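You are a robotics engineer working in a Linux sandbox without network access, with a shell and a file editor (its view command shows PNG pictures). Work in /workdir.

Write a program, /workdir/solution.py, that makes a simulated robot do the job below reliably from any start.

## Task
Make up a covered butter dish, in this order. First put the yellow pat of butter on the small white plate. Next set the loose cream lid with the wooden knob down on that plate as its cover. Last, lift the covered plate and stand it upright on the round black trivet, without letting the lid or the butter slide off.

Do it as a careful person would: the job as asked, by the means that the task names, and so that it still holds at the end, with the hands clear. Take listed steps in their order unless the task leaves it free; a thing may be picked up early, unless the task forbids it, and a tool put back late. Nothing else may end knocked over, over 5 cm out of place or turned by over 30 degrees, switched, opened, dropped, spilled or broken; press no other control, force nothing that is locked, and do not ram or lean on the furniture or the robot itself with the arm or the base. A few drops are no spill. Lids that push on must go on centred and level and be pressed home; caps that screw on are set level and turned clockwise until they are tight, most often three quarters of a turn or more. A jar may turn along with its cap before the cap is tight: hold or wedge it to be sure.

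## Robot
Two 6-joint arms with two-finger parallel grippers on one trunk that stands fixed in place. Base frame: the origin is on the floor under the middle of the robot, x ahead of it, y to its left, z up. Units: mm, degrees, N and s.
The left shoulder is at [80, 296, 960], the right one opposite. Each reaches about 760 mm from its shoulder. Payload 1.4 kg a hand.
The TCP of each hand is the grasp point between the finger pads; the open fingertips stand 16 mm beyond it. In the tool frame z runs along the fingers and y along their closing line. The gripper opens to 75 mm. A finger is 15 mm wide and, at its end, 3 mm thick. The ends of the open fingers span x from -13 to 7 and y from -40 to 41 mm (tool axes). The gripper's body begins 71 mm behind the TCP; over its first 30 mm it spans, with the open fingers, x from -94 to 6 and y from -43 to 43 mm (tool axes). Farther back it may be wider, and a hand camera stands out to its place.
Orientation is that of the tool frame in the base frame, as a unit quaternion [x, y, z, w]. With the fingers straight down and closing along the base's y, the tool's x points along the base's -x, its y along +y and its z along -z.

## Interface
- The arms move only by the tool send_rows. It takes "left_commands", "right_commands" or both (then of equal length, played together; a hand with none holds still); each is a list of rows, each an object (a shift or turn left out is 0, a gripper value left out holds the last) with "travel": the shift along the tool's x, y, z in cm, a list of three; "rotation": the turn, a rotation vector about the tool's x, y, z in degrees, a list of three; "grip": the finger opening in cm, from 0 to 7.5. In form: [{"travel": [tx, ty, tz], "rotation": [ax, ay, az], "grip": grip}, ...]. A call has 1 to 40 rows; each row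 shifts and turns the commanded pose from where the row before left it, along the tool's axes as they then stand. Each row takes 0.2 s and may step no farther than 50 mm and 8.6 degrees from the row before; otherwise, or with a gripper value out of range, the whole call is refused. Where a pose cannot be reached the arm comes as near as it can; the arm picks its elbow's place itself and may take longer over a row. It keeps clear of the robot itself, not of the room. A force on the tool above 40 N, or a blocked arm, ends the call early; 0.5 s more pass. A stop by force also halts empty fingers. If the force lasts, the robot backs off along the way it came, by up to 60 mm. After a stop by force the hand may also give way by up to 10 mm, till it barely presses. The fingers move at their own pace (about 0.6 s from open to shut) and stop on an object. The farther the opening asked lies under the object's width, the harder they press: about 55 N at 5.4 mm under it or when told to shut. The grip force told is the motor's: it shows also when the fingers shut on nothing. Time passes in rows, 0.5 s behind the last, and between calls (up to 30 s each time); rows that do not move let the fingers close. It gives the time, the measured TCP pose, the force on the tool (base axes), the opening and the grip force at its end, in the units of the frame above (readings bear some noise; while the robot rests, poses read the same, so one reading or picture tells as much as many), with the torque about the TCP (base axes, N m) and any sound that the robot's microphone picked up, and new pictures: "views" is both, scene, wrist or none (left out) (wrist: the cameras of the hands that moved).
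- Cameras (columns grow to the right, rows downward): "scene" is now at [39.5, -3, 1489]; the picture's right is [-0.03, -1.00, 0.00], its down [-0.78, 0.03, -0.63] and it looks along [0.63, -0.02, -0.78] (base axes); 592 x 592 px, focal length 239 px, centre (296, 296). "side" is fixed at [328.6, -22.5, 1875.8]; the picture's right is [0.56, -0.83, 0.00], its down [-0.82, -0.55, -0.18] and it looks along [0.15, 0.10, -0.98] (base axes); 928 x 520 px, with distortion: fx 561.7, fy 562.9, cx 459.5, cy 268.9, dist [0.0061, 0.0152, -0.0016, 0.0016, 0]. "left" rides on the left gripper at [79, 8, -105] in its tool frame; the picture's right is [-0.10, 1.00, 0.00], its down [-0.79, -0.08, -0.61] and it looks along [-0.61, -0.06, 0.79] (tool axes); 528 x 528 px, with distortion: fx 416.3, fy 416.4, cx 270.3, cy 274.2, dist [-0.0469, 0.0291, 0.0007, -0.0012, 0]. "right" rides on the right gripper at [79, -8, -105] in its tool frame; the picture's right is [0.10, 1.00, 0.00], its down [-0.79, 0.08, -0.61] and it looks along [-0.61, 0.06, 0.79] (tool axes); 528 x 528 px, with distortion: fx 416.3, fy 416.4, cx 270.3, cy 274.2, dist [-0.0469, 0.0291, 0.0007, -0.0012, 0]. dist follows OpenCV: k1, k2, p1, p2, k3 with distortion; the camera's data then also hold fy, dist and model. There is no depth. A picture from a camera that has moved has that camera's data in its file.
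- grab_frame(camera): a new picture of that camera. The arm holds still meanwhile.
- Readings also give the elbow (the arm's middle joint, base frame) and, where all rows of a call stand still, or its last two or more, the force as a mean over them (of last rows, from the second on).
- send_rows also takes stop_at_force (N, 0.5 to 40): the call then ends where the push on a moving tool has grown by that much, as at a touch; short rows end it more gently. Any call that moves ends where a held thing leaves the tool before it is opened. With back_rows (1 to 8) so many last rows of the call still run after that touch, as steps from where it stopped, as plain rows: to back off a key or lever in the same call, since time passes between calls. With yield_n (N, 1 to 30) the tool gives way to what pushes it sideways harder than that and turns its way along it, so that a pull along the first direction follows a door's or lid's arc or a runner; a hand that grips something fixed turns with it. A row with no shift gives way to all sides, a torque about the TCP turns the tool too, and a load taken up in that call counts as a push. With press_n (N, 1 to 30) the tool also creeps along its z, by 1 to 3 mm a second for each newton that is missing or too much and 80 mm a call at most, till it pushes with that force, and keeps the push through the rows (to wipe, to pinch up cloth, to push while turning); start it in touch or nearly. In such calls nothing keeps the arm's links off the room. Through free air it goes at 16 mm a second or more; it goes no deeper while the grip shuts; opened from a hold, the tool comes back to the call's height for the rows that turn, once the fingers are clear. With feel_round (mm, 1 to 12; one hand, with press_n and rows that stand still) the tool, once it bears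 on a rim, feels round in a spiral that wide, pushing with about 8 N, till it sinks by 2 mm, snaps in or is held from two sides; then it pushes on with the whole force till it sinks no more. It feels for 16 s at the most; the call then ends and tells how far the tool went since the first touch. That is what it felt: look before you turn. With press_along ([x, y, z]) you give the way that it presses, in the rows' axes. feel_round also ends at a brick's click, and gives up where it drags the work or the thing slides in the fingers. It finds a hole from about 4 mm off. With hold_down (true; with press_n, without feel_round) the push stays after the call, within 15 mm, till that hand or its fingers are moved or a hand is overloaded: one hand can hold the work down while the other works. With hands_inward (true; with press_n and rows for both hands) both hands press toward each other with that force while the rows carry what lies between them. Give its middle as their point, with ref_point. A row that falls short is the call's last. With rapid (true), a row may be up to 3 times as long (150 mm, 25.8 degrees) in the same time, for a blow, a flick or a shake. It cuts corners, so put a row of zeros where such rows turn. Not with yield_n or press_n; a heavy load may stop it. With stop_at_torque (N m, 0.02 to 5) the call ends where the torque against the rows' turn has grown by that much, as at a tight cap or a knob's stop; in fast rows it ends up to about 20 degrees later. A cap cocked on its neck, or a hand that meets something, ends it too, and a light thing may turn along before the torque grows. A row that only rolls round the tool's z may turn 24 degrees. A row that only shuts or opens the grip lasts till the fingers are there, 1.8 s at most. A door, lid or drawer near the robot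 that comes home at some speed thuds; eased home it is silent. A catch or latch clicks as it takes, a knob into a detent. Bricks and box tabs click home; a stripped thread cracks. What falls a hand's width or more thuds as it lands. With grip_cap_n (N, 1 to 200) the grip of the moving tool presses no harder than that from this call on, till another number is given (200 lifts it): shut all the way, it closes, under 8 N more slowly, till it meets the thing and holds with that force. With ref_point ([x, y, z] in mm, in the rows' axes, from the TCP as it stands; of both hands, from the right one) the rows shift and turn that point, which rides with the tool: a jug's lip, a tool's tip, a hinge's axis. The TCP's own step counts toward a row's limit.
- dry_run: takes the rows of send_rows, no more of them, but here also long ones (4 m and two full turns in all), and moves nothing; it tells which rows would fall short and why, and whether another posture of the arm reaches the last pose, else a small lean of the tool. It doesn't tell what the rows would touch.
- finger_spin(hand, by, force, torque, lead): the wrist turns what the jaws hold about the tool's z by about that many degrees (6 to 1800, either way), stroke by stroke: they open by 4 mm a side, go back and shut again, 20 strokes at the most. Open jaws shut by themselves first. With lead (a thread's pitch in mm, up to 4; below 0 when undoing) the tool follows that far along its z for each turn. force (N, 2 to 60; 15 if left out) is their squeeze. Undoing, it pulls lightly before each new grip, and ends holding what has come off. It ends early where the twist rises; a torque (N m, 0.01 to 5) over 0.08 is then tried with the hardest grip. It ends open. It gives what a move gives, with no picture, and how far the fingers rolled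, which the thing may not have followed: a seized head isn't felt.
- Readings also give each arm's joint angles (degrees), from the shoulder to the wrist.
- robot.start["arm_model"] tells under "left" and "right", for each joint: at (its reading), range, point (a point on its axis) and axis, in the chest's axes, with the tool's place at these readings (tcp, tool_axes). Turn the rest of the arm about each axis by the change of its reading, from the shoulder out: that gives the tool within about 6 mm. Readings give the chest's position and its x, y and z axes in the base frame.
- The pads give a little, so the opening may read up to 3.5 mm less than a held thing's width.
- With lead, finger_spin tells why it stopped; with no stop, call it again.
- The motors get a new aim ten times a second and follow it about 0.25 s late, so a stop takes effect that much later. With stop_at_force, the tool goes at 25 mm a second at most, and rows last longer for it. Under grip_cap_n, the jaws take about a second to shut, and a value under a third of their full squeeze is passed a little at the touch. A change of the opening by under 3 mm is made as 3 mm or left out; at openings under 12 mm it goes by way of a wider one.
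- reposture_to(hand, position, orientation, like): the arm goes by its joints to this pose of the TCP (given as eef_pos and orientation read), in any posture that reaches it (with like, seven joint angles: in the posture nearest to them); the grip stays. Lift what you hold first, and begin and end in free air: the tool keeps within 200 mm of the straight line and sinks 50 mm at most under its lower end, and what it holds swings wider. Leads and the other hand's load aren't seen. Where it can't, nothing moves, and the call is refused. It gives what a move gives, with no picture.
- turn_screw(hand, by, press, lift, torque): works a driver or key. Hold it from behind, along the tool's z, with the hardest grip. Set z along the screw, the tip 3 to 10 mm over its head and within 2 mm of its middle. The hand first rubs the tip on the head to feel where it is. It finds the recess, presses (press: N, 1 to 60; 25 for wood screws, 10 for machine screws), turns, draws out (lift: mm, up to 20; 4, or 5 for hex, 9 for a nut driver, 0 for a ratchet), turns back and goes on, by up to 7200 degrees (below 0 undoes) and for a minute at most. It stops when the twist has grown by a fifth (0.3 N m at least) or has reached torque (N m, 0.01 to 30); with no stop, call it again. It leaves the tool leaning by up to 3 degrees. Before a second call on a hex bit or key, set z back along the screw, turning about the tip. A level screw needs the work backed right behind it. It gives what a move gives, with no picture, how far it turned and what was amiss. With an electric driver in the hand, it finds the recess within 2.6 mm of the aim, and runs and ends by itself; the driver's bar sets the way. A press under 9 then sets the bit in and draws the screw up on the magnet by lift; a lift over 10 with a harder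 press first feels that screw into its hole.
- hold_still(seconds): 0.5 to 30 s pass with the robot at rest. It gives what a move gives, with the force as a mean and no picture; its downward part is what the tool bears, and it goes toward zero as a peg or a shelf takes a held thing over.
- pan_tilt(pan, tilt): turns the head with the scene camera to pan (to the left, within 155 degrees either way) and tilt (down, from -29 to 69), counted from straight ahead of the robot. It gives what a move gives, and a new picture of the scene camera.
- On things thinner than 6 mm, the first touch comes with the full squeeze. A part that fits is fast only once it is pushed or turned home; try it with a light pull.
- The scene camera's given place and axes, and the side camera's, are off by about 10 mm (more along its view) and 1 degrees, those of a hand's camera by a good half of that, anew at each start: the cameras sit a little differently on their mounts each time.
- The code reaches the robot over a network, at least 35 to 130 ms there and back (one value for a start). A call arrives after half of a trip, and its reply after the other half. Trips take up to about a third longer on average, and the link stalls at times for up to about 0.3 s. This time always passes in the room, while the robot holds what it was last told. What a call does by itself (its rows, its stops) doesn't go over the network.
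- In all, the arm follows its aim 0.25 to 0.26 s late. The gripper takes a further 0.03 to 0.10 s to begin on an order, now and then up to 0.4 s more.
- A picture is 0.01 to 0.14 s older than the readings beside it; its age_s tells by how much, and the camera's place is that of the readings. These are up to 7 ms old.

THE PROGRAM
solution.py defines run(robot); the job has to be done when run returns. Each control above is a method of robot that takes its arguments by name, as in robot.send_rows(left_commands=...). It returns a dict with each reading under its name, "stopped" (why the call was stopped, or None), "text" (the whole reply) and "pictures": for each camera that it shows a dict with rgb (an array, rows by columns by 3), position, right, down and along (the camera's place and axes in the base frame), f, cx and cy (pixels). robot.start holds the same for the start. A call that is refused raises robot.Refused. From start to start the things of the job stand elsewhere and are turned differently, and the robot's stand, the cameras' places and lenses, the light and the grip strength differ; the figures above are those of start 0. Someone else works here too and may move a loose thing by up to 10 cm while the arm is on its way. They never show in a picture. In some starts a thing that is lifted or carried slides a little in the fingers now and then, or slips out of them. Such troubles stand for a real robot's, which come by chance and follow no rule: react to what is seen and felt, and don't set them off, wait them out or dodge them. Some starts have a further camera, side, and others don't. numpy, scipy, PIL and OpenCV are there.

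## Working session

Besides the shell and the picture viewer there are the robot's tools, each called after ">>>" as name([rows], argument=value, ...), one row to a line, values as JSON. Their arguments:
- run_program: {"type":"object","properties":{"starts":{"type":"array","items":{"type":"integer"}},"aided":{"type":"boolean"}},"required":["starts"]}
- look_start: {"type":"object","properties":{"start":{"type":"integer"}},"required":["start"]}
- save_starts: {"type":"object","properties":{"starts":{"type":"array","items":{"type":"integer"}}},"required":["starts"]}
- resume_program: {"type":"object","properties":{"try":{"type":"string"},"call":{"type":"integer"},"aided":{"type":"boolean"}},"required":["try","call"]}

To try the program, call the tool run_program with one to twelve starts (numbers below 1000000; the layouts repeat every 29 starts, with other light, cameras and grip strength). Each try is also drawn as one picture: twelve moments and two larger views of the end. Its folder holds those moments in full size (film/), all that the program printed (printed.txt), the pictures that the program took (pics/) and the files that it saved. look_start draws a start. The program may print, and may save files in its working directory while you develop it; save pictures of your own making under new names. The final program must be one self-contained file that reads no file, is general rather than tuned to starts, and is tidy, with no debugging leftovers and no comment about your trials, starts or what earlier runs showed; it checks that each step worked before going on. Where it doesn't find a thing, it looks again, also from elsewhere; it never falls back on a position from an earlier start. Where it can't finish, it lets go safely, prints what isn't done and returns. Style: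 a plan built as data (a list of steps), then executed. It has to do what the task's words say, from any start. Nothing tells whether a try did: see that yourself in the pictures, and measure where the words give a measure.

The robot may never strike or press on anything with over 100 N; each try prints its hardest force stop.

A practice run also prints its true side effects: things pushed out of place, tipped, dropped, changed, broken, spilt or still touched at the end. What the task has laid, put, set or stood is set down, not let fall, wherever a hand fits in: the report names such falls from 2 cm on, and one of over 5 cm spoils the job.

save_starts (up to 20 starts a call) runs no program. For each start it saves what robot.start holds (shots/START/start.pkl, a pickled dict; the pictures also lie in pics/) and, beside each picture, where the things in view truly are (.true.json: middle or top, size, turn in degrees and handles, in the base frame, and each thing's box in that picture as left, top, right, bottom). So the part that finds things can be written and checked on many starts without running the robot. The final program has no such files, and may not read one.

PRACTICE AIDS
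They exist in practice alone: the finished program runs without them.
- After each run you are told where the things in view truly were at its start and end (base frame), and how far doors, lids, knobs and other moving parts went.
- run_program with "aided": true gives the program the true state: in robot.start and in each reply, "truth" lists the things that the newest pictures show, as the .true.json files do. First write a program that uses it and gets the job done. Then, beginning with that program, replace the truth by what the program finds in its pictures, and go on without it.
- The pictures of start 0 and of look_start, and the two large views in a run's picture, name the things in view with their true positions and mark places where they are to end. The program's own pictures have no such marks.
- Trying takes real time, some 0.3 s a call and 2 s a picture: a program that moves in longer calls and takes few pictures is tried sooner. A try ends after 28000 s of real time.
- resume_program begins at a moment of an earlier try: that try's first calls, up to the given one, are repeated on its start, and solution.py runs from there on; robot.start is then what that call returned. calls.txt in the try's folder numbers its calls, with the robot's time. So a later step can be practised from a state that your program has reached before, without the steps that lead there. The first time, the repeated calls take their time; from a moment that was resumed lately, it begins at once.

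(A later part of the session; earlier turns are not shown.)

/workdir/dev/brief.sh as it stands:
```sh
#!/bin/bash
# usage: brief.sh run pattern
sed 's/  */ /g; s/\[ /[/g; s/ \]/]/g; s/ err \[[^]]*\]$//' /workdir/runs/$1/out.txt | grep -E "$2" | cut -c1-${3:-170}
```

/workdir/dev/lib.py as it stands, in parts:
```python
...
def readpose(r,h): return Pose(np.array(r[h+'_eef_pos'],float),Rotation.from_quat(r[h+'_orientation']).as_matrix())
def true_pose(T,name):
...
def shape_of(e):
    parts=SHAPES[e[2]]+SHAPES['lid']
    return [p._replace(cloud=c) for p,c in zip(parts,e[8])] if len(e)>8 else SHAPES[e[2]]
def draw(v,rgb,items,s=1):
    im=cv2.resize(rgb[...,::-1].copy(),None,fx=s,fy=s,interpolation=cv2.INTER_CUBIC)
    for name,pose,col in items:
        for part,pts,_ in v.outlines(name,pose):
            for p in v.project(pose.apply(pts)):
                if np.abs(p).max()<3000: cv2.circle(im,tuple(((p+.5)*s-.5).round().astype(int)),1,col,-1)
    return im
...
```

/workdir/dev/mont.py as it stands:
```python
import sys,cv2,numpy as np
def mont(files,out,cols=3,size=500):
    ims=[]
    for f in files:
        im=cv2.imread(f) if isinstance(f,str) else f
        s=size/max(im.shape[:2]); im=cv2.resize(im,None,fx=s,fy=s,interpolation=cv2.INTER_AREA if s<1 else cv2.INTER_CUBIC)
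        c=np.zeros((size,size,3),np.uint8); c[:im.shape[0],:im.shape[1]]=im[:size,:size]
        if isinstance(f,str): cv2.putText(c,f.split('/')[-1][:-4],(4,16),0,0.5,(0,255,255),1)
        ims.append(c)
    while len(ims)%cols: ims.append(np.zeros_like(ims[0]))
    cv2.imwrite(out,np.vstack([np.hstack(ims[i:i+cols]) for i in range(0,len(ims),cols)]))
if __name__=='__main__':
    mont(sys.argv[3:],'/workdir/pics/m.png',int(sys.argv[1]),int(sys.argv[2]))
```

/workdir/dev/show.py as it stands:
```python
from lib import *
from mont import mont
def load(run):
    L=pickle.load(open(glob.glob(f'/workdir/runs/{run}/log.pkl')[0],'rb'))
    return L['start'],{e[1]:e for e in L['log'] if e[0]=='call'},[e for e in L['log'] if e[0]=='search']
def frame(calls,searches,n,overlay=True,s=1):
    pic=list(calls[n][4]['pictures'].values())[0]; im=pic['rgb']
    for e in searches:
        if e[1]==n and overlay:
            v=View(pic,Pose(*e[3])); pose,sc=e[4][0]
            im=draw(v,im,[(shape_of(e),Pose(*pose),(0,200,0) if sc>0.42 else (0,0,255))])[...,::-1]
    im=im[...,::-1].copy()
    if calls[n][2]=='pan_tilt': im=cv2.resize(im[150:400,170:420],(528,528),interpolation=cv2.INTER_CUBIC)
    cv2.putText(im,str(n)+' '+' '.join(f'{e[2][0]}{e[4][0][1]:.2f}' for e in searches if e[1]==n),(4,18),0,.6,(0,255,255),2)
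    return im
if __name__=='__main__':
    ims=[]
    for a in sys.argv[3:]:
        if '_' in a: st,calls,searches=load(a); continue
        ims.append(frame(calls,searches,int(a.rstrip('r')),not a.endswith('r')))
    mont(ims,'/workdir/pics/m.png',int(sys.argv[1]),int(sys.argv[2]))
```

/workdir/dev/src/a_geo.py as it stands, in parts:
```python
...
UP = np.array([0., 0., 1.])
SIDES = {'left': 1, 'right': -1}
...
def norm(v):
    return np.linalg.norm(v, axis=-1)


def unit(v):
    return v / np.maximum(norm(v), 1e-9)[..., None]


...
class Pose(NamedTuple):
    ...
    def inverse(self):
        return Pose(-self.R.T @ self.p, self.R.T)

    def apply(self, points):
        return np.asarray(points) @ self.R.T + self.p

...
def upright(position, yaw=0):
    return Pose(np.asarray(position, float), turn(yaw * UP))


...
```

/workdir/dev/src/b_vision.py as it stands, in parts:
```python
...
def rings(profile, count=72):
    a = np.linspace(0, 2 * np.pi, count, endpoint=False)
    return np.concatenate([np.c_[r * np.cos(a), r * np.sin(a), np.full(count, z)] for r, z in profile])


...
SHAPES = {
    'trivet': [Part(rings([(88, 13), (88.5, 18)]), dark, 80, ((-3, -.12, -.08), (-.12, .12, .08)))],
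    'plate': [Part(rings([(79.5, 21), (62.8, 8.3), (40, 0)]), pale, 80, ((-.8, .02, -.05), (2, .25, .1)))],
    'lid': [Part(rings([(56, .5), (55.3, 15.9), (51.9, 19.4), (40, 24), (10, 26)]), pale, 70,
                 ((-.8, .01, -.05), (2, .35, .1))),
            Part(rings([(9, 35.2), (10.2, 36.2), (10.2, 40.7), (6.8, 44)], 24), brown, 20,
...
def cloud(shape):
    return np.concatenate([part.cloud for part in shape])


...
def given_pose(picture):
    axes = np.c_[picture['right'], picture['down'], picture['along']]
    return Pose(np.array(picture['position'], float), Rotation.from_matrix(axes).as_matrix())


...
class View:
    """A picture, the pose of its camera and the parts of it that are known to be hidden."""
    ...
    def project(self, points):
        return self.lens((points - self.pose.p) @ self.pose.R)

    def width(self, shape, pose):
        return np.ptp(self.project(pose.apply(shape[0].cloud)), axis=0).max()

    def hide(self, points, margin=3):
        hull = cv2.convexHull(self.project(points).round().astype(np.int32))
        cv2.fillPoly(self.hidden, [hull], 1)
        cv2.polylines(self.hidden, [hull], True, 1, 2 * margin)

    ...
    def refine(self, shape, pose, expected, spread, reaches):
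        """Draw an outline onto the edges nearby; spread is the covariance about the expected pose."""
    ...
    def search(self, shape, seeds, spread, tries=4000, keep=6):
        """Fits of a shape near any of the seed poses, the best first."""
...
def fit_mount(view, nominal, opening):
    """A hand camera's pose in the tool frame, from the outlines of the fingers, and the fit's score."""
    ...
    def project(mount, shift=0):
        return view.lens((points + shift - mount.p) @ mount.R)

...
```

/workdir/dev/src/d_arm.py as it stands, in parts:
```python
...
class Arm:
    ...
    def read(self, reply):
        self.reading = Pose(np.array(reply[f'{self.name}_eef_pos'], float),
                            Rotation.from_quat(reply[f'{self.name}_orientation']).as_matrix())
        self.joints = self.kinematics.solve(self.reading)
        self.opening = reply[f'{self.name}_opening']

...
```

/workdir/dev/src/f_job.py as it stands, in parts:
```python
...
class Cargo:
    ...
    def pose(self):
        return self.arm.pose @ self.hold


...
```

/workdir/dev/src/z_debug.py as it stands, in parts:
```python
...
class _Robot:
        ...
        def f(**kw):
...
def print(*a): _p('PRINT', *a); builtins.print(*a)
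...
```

View /workdir/pics/m.png

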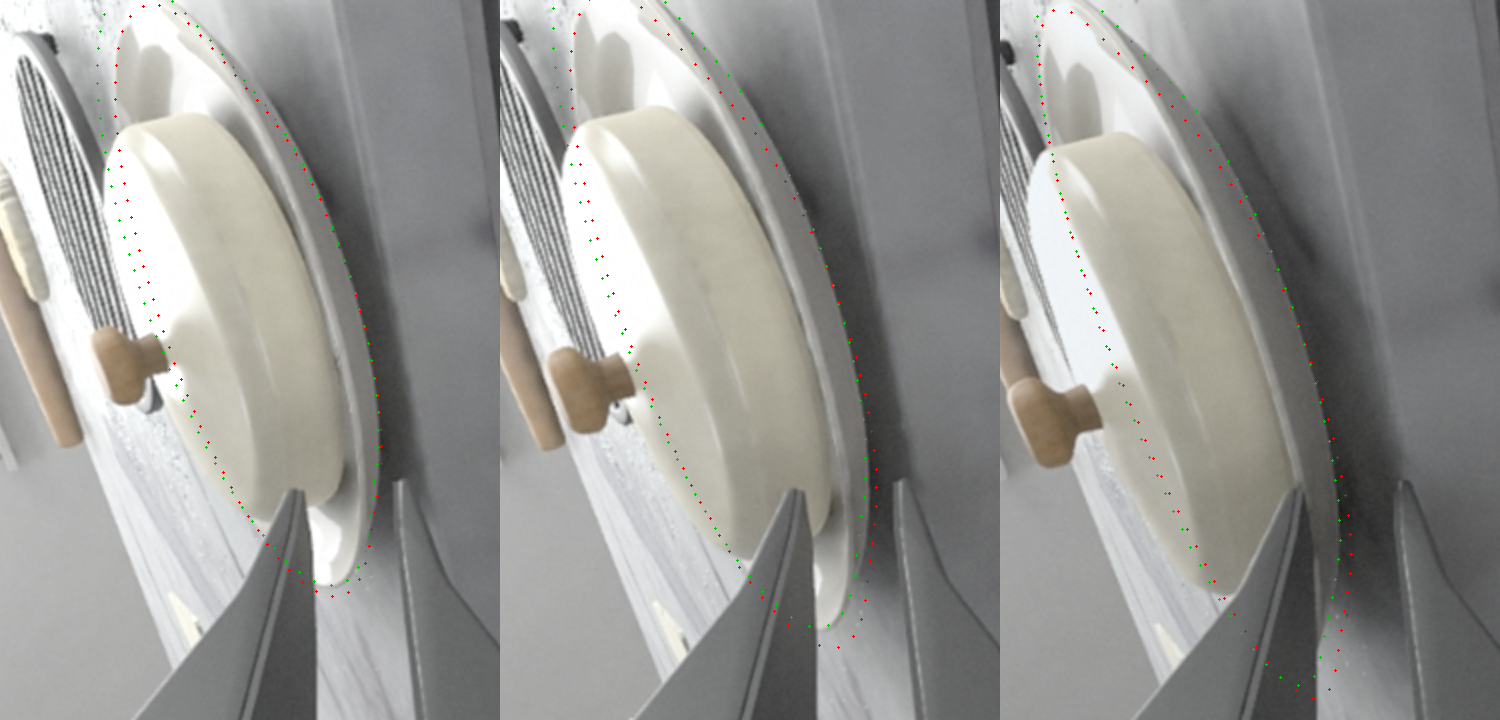

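```bash
cd /workdir/dev; cat > w3.py <<'EOF'
from lib import *
from show import load
from multiprocessing import Pool
D=[]
for run in ('011_start2','011_start5','011_start8','011_start10','011_start14','011_start17'):
    st,calls,se=load(run); k=0; seen=set()
    for e in se:
        c=calls[e[1]]
        if e[2]!='plate' or c[2]!='grab_frame' or e[4][0][1]<.4 or len(e[6])>1 or e[1] in seen: continue
        pic=list(c[4]['pictures'].values())[0]; v=View(pic,Pose(*e[3])); v.hidden=np.unpackbits(e[5])[:v.hidden.size].reshape(v.hidden.shape)
        p=Pose(*e[4][0][0]); T={x['name']:x for x in c[4]['truth']}; tp,tl=true_pose(T,'plate'),true_pose(T,'lid')
        if tp is None or v.width(SHAPES['plate'],p)<200 or T['side plate'].get('tilt',0)>1: continue
        off=None
        if len(e[8])>1:
            if tl is None: continue
            off=p.R.T@(tl.p-tp.p)
        seen.add(e[1]); k+=1
        if k<=14: D.append([v,p,off,run,e[1]])
def shape(x,off):
    base=SHAPES['plate'][0]
    s=[base._replace(cloud=rings([(x[2],x[3]),(x[4],x[5]),(x[6],x[7]),(x[8],0)]),samples=80),base._replace(cloud=rings([(x[0],x[1]),(x[2],x[3])]),samples=80)]
    return s+([] if off is None else [q._replace(cloud=q.cloud+off+UP*x[9]) for q in SHAPES['lid']])
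sp=np.diag([8,8,8,3,3,.1])**2
def ev(a):
    x,poses,reaches=a
    return [d[0].refine(shape(x,d[2]),p,d[1],sp,reaches) for d,p in zip(D,poses)]
if __name__=='__main__':
    print(len(D),sum(d[2] is not None for d in D))
    x=np.array([79,20.5,80,19,72,13,62.8,7,45,0.]); poses=[d[1] for d in D]; pool=Pool(2)
    sc=lambda F:np.mean([f.score for f in F])
    for step in (1.2,.8,.8,.5,.3):
        F=ev((x,poses,[8,6,4,3,2,2])); poses=[f.pose for f in F]; best=sc(ev((x,poses,[3,2])))
        for i in range(10):
            d=np.eye(10)[i]*step*(3 if i in (4,6,8) else 1); R=pool.map(ev,[(x+d,poses,[3,2]),(x-d,poses,[3,2])]); s=[sc(r) for r in R]; j=int(np.argmax(s))
            if s[j]>best+1e-4: best=s[j]; x=x+d*(1-2*j)
        print(step,round(best,3),x,flush=True)
    pickle.dump(x,open('plate.pkl','wb'))
EOF
time python w3.py
```

```text
82 49
1.2 0.463 [79.  20.5 80.  19.  68.4 13.  62.8  7.  45.   0. ]
0.8 0.469 [78.2 20.5 80.  19.  68.4 13.  62.8  7.  45.   0. ]
0.8 0.469 [78.2 20.5 80.  19.  68.4 13.  62.8  7.  45.   0. ]
0.5 0.473 [78.2 20.5 80.  19.  68.4 13.  62.8  7.  46.5  0. ]
0.3 0.472 [78.2 20.2 80.  19.  68.4 13.  62.8  7.  46.5  0. ]
real	0m34.830s
user	0m57.064s
sys	0m0.637s
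```

```bash
cd /workdir/dev; cat > w4.py <<'EOF'
from w3 import *
x=pickle.load(open('plate.pkl','rb'))
F=ev((x,[d[1] for d in D],[8,6,4,3,2,2]))
old=[d[0].refine(SHAPES['plate']+shape(x,d[2])[2:],d[1],d[1],sp,[8,6,4,3,2,2]).score for d in D]
lid=np.array([d[2] is not None for d in D]); new=np.array([f.score for f in F]); old=np.array(old)
print('lid',old[lid].mean(),new[lid].mean(),'nolid',old[~lid].mean(),new[~lid].mean())
ims=[]
pick=[i for i,d in enumerate(D) if d[2] is not None and d[0].width(SHAPES['plate'],d[1])>300]
for i in pick[1::len(pick)//3][:3]:
    d,f=D[i],F[i]; st,calls,se=load(d[3]); pic=list(calls[d[4]][4]['pictures'].values())[0]; print(d[3:],f.score)
    rgb=(255*(pic['rgb']/255.)**.7).astype(np.uint8); im=draw(d[0],rgb,[(shape(x,d[2]),f.pose,(0,0,255))],2)
    c=int(2*d[0].project(f.pose.p+20*UP)[0]); c=min(max(c-250,0),556); ims.append(im[:720,c:c+500])
cv2.imwrite('/workdir/pics/m.png',np.hstack(ims))
EOF
python w4.py
```

```text
lid 0.5058955479612639 0.5369723557126619 nolid 0.361415618902901 0.3492751699967887
['011_start2', 111] 0.4897289083849615
['011_start5', 121] 0.3931696001939976
['011_start10', 112] 0.3828356544941642
```

View /workdir/pics/m.png

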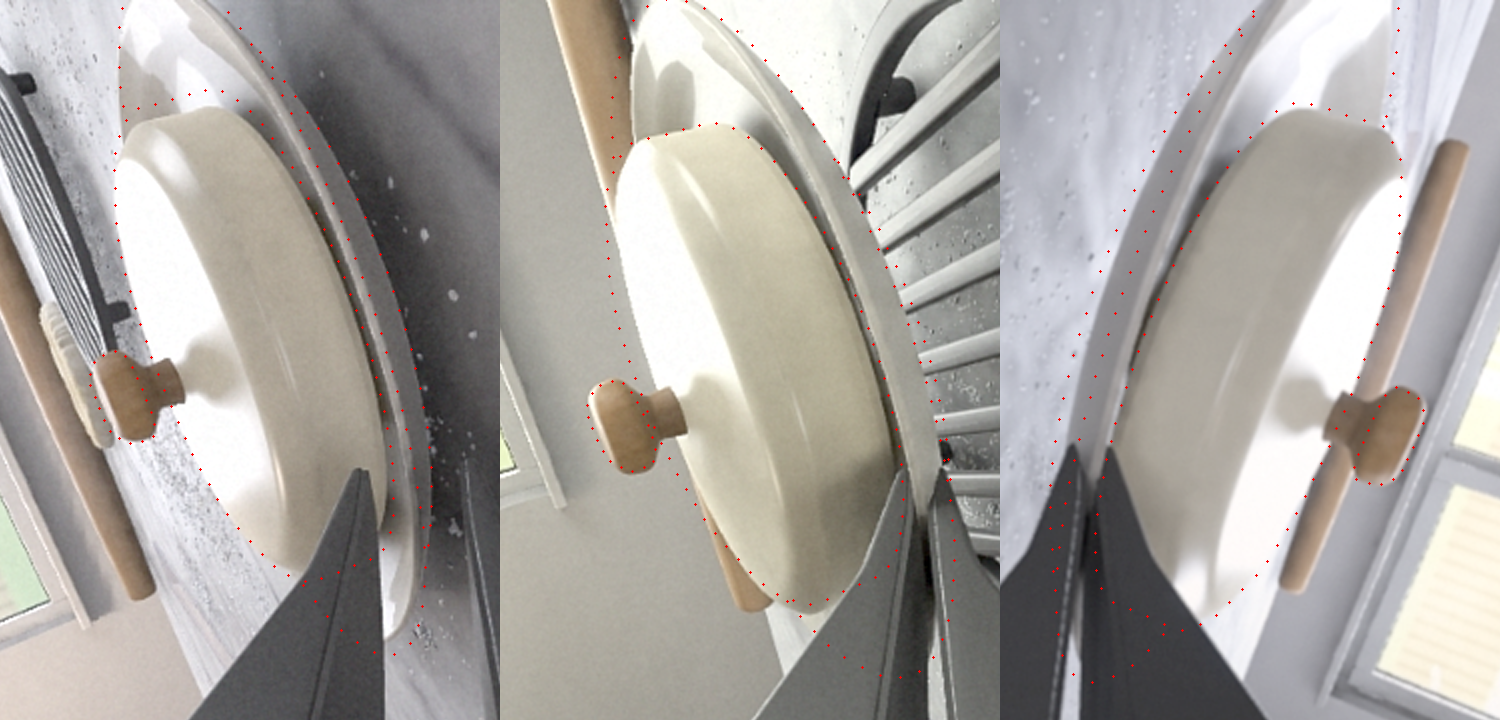

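```bash
cd /workdir/dev; cat >> lib.py <<'EOF'
def pic_of(calls,e):
    """The picture that a logged search was made in."""
    for n in (e[1],e[1]-1):
        for pic in calls[n][4]['pictures'].values():
            if norm(np.array(pic['position'])-e[3][0])<70: return n,pic
def view_of(calls,e):
    n,pic=pic_of(calls,e); v=View(pic,Pose(*e[3])); v.hidden=np.unpackbits(e[5])[:v.hidden.size].reshape(v.hidden.shape)
    return n,v
EOF
python - <<'EOF'
s=open('show.py').read()
s=s.replace("if e[1]==n and overlay:","if e[1] in (n,n+1) and pic_of(calls,e)[0]==n and overlay:").replace("for e in searches if e[1]==n)","for e in searches if e[1] in (n,n+1) and pic_of(calls,e)[0]==n)").replace("sc>0.42","sc>0.38")
s=s.replace("st,calls,searches=load(a); continue\n","st,calls,searches=load(a); continue\n        if not calls[int(a.rstrip('r'))][4]['pictures']: print('no picture at',a); continue\n")
open('show.py','w').write(s)
s=open('w3.py').read()
s=s.replace("pic=list(c[4]['pictures'].values())[0]; v=View(pic,Pose(*e[3])); v.hidden=np.unpackbits(e[5])[:v.hidden.size].reshape(v.hidden.shape)","n,v=view_of(calls,e); c=calls[n]")
s=s.replace("D.append([v,p,off,run,e[1]])","D.append([v,p,off,run,n])").replace("if k<=14","if k<=16")
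s=s.replace("F=ev((x,poses,[8,6,4,3,2,2]))","F=init(x,poses)")
s=s.replace("if __name__","""def init(x,poses):
    return [max(d[0].search(shape(x,d[2]),[p],np.diag([3,3,3,1.5,1.5,.1])**2,3000,8)[:3]+[d[0].refine(shape(x,d[2]),p,d[1],sp,[4,3,2])],key=lambda f:f.score) for d,p in zip(D,poses)]
if __name__""")
s=s.replace("x=np.array([79,20.5,80,19,72,13,62.8,7,45,0.])","x=np.array([78.5,20.5,80,19,70,13,62.8,7.5,45,0.])")
open('w3.py','w').write(s)
s=open('w4.py').read()
s=s.replace("F=ev((x,[d[1] for d in D],[8,6,4,3,2,2]))","F=init(x,[d[1] for d in D])")
open('w4.py','w').write(s)
EOF
time python w3.py; python w4.py
```

```text
90 57
1.2 0.61 [78.5 19.3 80.  19.  70.  13.  59.2  6.3 45.   0. ]
0.8 0.617 [78.5 19.3 80.  19.  70.  13.  59.2  6.3 45.   0. ]
0.8 0.618 [78.5 19.3 80.  19.  70.  13.  59.2  6.3 45.   0. ]
0.5 0.619 [78.5 19.3 80.  19.  70.  13.  59.2  6.3 45.   0. ]
0.3 0.62 [78.8 19.3 80.  19.  70.  13.  59.2  6.3 45.   0. ]
lid 0.5057007586544789 0.5494559082226692 nolid 0.7081588005158364 0.7090500262476075
['011_start2', 111] 0.6051504450752336
['011_start5', 129] 0.5640762959424152
['011_start10', 112] 0.2968346589982586
real	1m49.254s
user	2m14.358s
sys	0m0.787s
```

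View /workdir/pics/m.png

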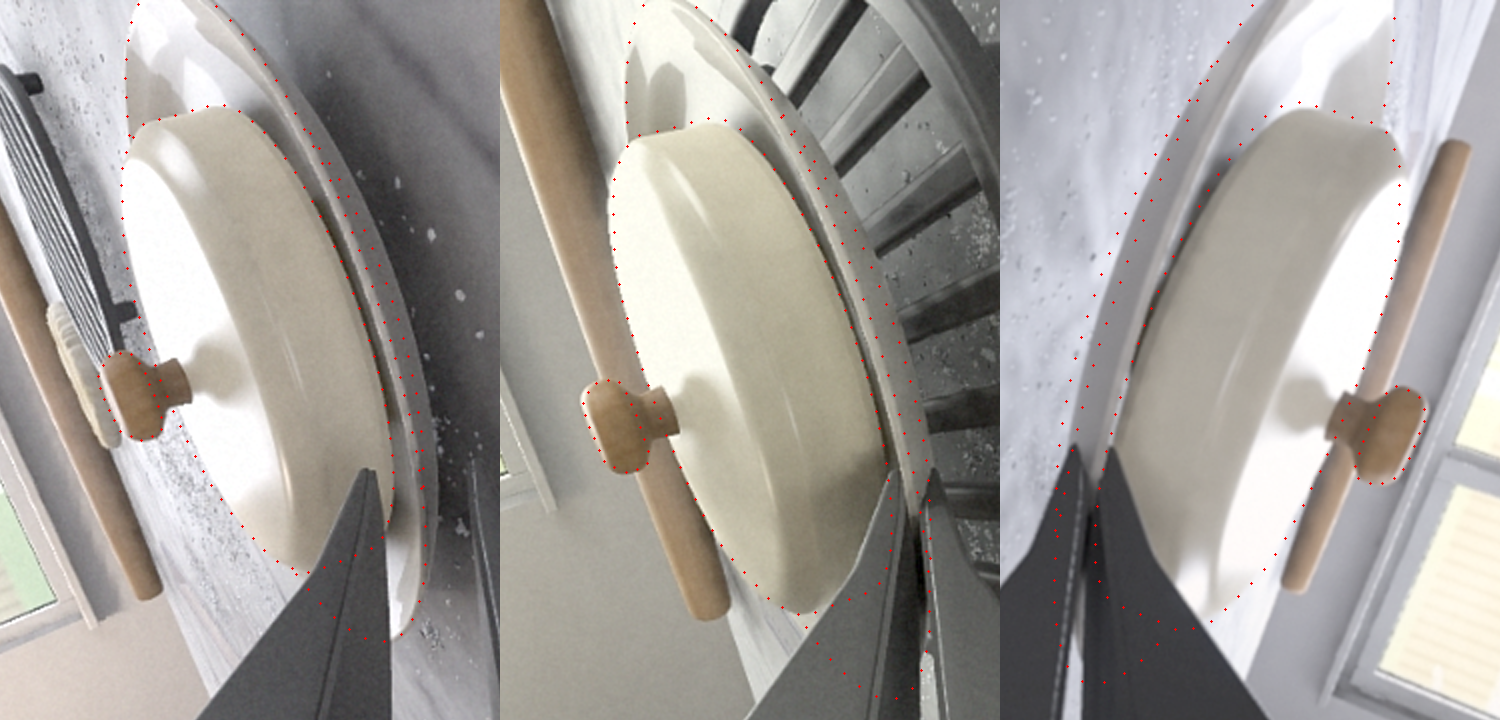

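```bash
cd /workdir/dev; cat > w5.py <<'EOF'
from lib import *
from show import load
from multiprocessing import Pool
H=[]
for run in ('011_start2','011_start5','011_start8','011_start10','011_start17','009_start2','009_start5'):
    st,calls,se=load(run); k=0; best={}
    for n,c in calls.items():
        if c[2]=='grab_frame' and n<80:
            h=c[3]['camera']; op=[calls[m][4][h+'_opening'] for m in range(1,n) if h+'_opening' in calls[m][4]][-1]
            if op>44 and len(best.setdefault(h,[]))<8: best[h].append(fit_mount(View(c[4]['pictures'][h],None),readpose(st,h).inverse()@given_pose(st['pictures'][h]),op))
    for e in se:
        if e[2]!='plate' or calls[e[1]][2]!='grab_frame' or len(e[8])<2 or len(e[6])>1: continue
        n,v=view_of(calls,e); h=calls[n][3]['camera']
        op=[calls[m][4][h+'_opening'] for m in range(1,n) if h+'_opening' in calls[m][4]][-1]
        T={x['name']:x for x in calls[n][4]['truth']}; tp,tl=true_pose(T,'plate'),true_pose(T,'lid')
        if op>4 or k>=4 or tl is None: continue
        k+=1; p=Pose(*e[4][0][0]); mount=max(best[h],key=lambda m:m[1])[0]
        H.append((run[-2:],n,h,v,p,p.R.T@(tl.p-tp.p),v.pose@mount.inverse(),shape_of(e)))
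pickle.dump(H,open('held.pkl','wb'))
EOF
python w5.py; cat > w6.py <<'EOF'
from lib import *
from multiprocessing import Pool
H=pickle.load(open('held.pkl','rb'))
base=SHAPES['plate'][0]
NEW=[base._replace(cloud=rings([(80,19),(70,13),(59.2,6.3),(45,0)])),base._replace(cloud=rings([(78.8,19.3),(80,19)]))]
def one(a):
    run,n,h,v,p,off,tool,used=a; sp=np.diag([3,3,3,2,2,.1])**2; out=[]
    def rim(f):
        q=f.pose; u=unit(np.cross(q.R[:,2],np.cross(tool.R[:,2],q.R[:,2]))); r=tool.inverse().apply(q.p+19.5*q.R[:,2]-79.5*u)
        return [f.score,r[1]*SIDES[h],r[2],np.degrees(np.arccos(-q.R[:,2]@tool.R[:,2]))]
    lid=[q._replace(cloud=q.cloud+off) for q in SHAPES['lid']]
    out+=rim(v.search(used,[p],sp)[0]); out+=rim(v.search(NEW+lid,[p],sp)[0])
    fl=v.search(SHAPES['lid'],[p@upright(off)],sp)[0]; v.hide(fl.pose.apply(cloud(SHAPES['lid'])),1)
    f=v.search(NEW,[p],sp)[0]; out+=rim(f)
    return run,n,np.array(out),fl.score,f.pose.inverse().apply(fl.pose.p)-off
R=Pool(2).map(one,H)
for r in R[::2]: print(r[0],r[1],' | '.join(' '.join(f'{x:5.2f}' if i==0 else f'{x:4.1f}' for i,x in enumerate(r[2][j:j+4])) for j in (0,4,8)),f'lid {r[3]:.2f}',r[4].round(1))
A=np.array([r[2] for r in R]); print(A.mean(0)); print(A.std(0))
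EOF
python w6.py
```

```text
t2 118  0.54  2.3  0.9 59.3 |  0.39  2.3  2.2 58.8 |  0.48  4.6  1.8 56.4 lid 0.54 [ 0.5 -0.6 -1.3]
t2 124  0.50  2.2 -7.1 61.3 |  0.47  1.5 -7.5 62.1 |  0.41  6.3 -5.1 58.4 lid 0.56 [ 2.7 -2.4 -0.4]
t5 112  0.47  1.8  2.7 58.4 |  0.44 -1.5  1.7 60.2 |  0.48  4.1  3.0 55.0 lid 0.49 [-0.9 -1.1 -2. ]
t5 118  0.43  2.9  7.8 55.1 |  0.44  3.6  9.8 54.7 |  0.61  3.5  7.9 54.9 lid 0.52 [-0.9 -3.  -0.6]
t8 109  0.46 -1.4  1.7 58.8 |  0.46 -2.0 -2.1 59.3 |  0.42 -5.1 -0.5 57.5 lid 0.51 [-3.3  0.1 -4.8]
t8 115  0.45 -1.6  4.2 58.4 |  0.39 -2.8  1.0 59.8 |  0.46 -5.5  4.1 58.8 lid 0.50 [-5.1 -1.1 -3.1]
10 112  0.52  2.5  2.2 59.8 |  0.30  4.1  4.5 59.6 |  0.38  5.3  3.0 57.7 lid 0.52 [ 2.2 -1.8 -1.8]
10 118  0.42  2.7  3.9 57.3 |  0.35  4.3  6.3 56.1 |  0.37  4.2  4.6 55.1 lid 0.35 [ 1.6 -2.7 -2.7]
17 114  0.45 -4.1  2.7 62.5 |  0.31 -2.7  0.2 62.3 |  0.48 -9.8  0.0 63.3 lid 0.51 [-0.8 -2.5 -6.1]
17 120  0.35  1.9  8.0 56.1 |  0.36  3.5  8.9 55.4 |  0.40 -7.4  5.2 59.5 lid 0.41 [-4.6 -2.6 -5. ]
t2 399  0.51  1.8  3.5 60.1 |  0.45  2.1  4.4 59.0 |  0.44  4.4  4.0 56.4 lid 0.49 [ 1.  -1.7 -3.3]
t2 405  0.56  1.7  2.1 65.1 |  0.49  0.6  4.3 65.3 |  0.62  5.6  3.5 62.3 lid 0.52 [ 2.7 -0.4 -0.1]
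t5 101  0.54  2.6  4.0 56.5 |  0.50  2.6  6.5 56.1 |  0.47  4.2  4.4 55.2 lid 0.58 [ 1.7 -2.2 -1.1]
t5 107  0.47  1.8 -1.2 59.6 |  0.47  1.0 -0.8 59.9 |  0.41 -4.5 -1.8 61.2 lid 0.57 [ 0.3  1.9 -4. ]
[ 0.48  1.02  3.27 59.33  0.42  1.1   3.5  59.4   0.46 -0.14  2.91 58.78]
[0.05 2.28 3.46 2.64 0.06 2.21 3.99 2.71 0.06 5.64 3.32 3.33]
```

```bash
cd /workdir/dev; ./brief.sh 011_start14 '^(4[4-9]|5[0-9]) +(move|grip|note|hold|held)' 150; echo; ./brief.sh 011_start17 '==|PRINT' 60 | sed -n '13,24p' | tr '\n' ';'; ./brief.sh 011_start17 'fit|note|hold|PRINT|==' 150 | awk '/carry .*stand/{c++} c==1' | awk '/== release/{c++} c>=1' | head -32
```

```text
44 held 0.78 inn [-0.1 1.6 3.5] shift [1.8 0.1 1.5]
44 note plate 0.44 [568.7 207.2 914.9] inn [-0. 0.6 -0.1] 1.2 -true [2.7 2.2 4.9]
44 note plate 0.54 [567.8 208.6 912.6] inn [-0.8 4.6 -1.8] 2.1 -true [1.8 3.6 2.6]
44 hold [8.6 -0.7 23.1] up [-45.5 0.9 -34.8] at [570.7 206.7 949.5] tilt 2.5 (None) -true [7.7 0.7 0.5] True
45 move l [555 211 950] by [-3 1 -20] err [0.6 -0.8 4.] 0.5 F [-1.7 -0.5 0.9] w 38.1 m79
46 move l [555 211 950] by [-1 1 -4] err [-0.4 0.4 -0.4] 0.2 F [-2.1 0.7 -0.2] w 38.1 m79
48 held 0.51 inn [-5.6 4.5 -0.4] shift [-1.2 0.7 -2.4]
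48 note plate 0.43 [567.8 209.2 911.2] inn [0.4 0.4 0.5] 0.8 -true [1.8 4.2 1.2]
48 note plate 0.58 [567.2 209.3 911.2] inn [-1.2 0.2 -1.6] 0.7 -true [1.2 4.3 1.2]
48 hold [8.5 -1.8 26.3] up [-49.6 0.9 -28.7] at [569.2 208.6 926.3] tilt 7.1 (None) -true [9.2 0.6 -3.7] True
49 move l [549 214 944] by [-5 0 -5] err [-0.8 0.2 -5.3] 0.8 F [2.9 0.5 -1.2] w 38.1 m90
50 move l [549 214 944] by [1 0 5] err [0.4 0.4 -2.1] 0.2 F [0.6 0.4 -2.8] w 38.1 m90
51 move l [549 214 944] by [0 0 2] err [0.5 0.3 2.1] 0.4 F [1.5 -0.3 -1.6] w 38.1 m90
52 move l [549 214 937] by [-1 0 -9] err [-2.1 0.7 1.7] 0.4 F [-1.1 -0.7 0.4] w 38.1 m91
53 grip (54.1,) 54.0 0.0 t 72.6
54 move l [518 221 956] by [-30 0 18] err [0.9 -1. 0.4] 0.4 F [4. -0.3 -2.3] w 54.0 m97
55 move l [454 231 1008] by [-66 1 52] err [-1.4 -0.6 -2.8] 0.5 F [2.3 0.2 0.3] w 54.0 m101
56 note butter 0.48 [564. 212.6 917.] inn [-3.1 4.4 -1.4] 0.1 -true [8. -0.4 1.]
56 note plate 0.67 [568.9 206.7 911.2] inn [0.7 -1.4 0.3] 0.6 -true [2.9 1.7 1.2]
57 move l [238 460 1030] by [-5 316 23] err [-2.6 1. -1.9] 0.6 F [-2. -0.2 -2.5] w 54.0 m43
58 move r [238 -461 1030] by [154 -193 -64] err [-1. 3. -2.5] 0.9 F [1.4 -0.9 -0.4] w 75.1 m41
59 note trivet 0.93 [788.7 181.7 911.] inn [-10.2 -1.7 7.2] 1.1 -true [0.7 -3.3 1.]
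59 note plate 0.89 [569. 205.7 911.2] inn [-2.4 -3.7 4.] 0.4 -true [3. 0.7 1.2]
59 note lid 0.87 [580.8 370.9 911.1] inn [7.5 4.6 -7.] 0.2 -true [4.8 0.9 1.1]
59 note butter 0.81 [560.8 213.3 917.2] inn [2.4 3.5 -7.4] 0.5 -true [4.8 0.3 1.2]

135 == survey [];138 == take ['set the plate aside'];PRINT Setback: the plate is not where it was;148 == survey [];151 == take ['set the plate aside'];PRINT Setback: the plate is not where it was;162 == survey [];165 == take ['set the plate aside'];179 == carry ['set the plate aside'];195 == release [];199 == survey [];202 == take ['cover the plate with the lid'];131 == release []
135 fit plate 1 0.54 [812.3 -167.4 929.7] tilt 0.6 -true [4.3 7.6 1.7]
135 note plate 0.54 [812.5 -166.9 927.3] inn [-6.1 -1.7 2.6] 0.6 -true [4.5 8.1 -0.7]
135 fit trivet 1 0.23 [814.2 -161.4 905.5] tilt 0.3 -true [-8.8 8.6 -4.5]
135 == survey []
138 fit lid 96 0.76 [818. -170.7 939.] tilt 1.1 -true [4. 8.3 -3.]
138 fit plate 96 0.87 [805.6 -164.4 926.3] tilt 1.0 -true [-2.4 10.6 -1.7]
138 fit butter 576 0.56 COLOUR [-21 18 11 8] [842.4 509.3 911.] tilt 0.3 -true [31.4 686.3 -23.]
138 fit butter 6 0.00 [815. -164.6 933.3] tilt 0.0 -true [4. 12.4 -0.7]
138 fit trivet 96 0.88 [814.5 -157.4 911.] tilt 0.5 -true [-8.5 12.6 1.]
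138 note trivet 0.88 [817. -160.1 909.4] inn [-2.6 4.9 1.7] 0.5 -true [-6. 9.9 -0.6]
138 note plate 0.87 [808.1 -165.9 927.3] inn [-6.9 -0.1 -1.] 1.0 -true [0.1 9.1 -0.7]
138 note lid 0.76 [819.3 -172. 940.4] inn [-3.9 -0. 0.3] 1.0 -true [5.3 7. -1.6]
138 == take ['set the plate aside']
141 fit plate 1 0.60 [803.7 -162. 926.5] tilt 0.9 -true [-4.3 13. -1.5]
141 note plate 0.60 [805.4 -164.3 927.1] inn [-4.8 3.8 -0.9] 0.9 -true [-2.6 10.7 -0.9]
145 fit plate 1 0.53 [801.1 -162.3 928.3] tilt 0.3 -true [-6.9 12.7 0.3]
145 note plate 0.53 [802.8 -163.7 927.2] inn [-4.3 1.9 1.2] 0.3 -true [-5.2 11.3 -0.8]
148 fit plate 1 0.37 [804.3 -162.7 925.8] tilt 1.8 -true [-3.7 12.3 -2.2]
148 fit plate 9 0.42 [802.4 -163. 927.4] tilt 0.8 -true [-5.6 12. -0.6]
PRINT Setback: the plate is not where it was
148 == survey []
151 fit lid 96 0.78 [818. -171.5 939.2] tilt 1.2 -true [4. 7.5 -2.8]
151 fit plate 96 0.87 [806.2 -165.9 926.4] tilt 0.9 -true [-1.8 9.1 -1.6]
151 fit butter 576 0.57 COLOUR [-21 17 10 8] [844.1 508.6 911.] tilt 0.2 -true [33.1 685.6 -23.]
151 fit butter 6 0.00 [808.4 -165.9 933.2] tilt 0.0 -true [-2.6 11.1 -0.8]
151 fit trivet 96 0.87 [814.9 -158.5 911.2] tilt 0.6 -true [-8.1 11.5 1.2]
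151 note trivet 0.87 [817.5 -160. 909.2] inn [-2.4 2. 2.] 0.6 -true [-5.5 10. -0.8]
151 note plate 0.87 [803.2 -164.9 927.2] inn [3.3 -2.7 -1.] 0.9 -true [-4.8 10.1 -0.8]
151 note lid 0.78 [816.9 -171.5 940.2] inn [0. 0.4 -1.5] 1.3 -true [2.9 7.5 -1.8]
151 == take ['set the plate aside']
154 fit plate 1 0.67 [802.1 -165.2 927.3] tilt 0.5 -true [-5.9 9.8 -0.7]
```

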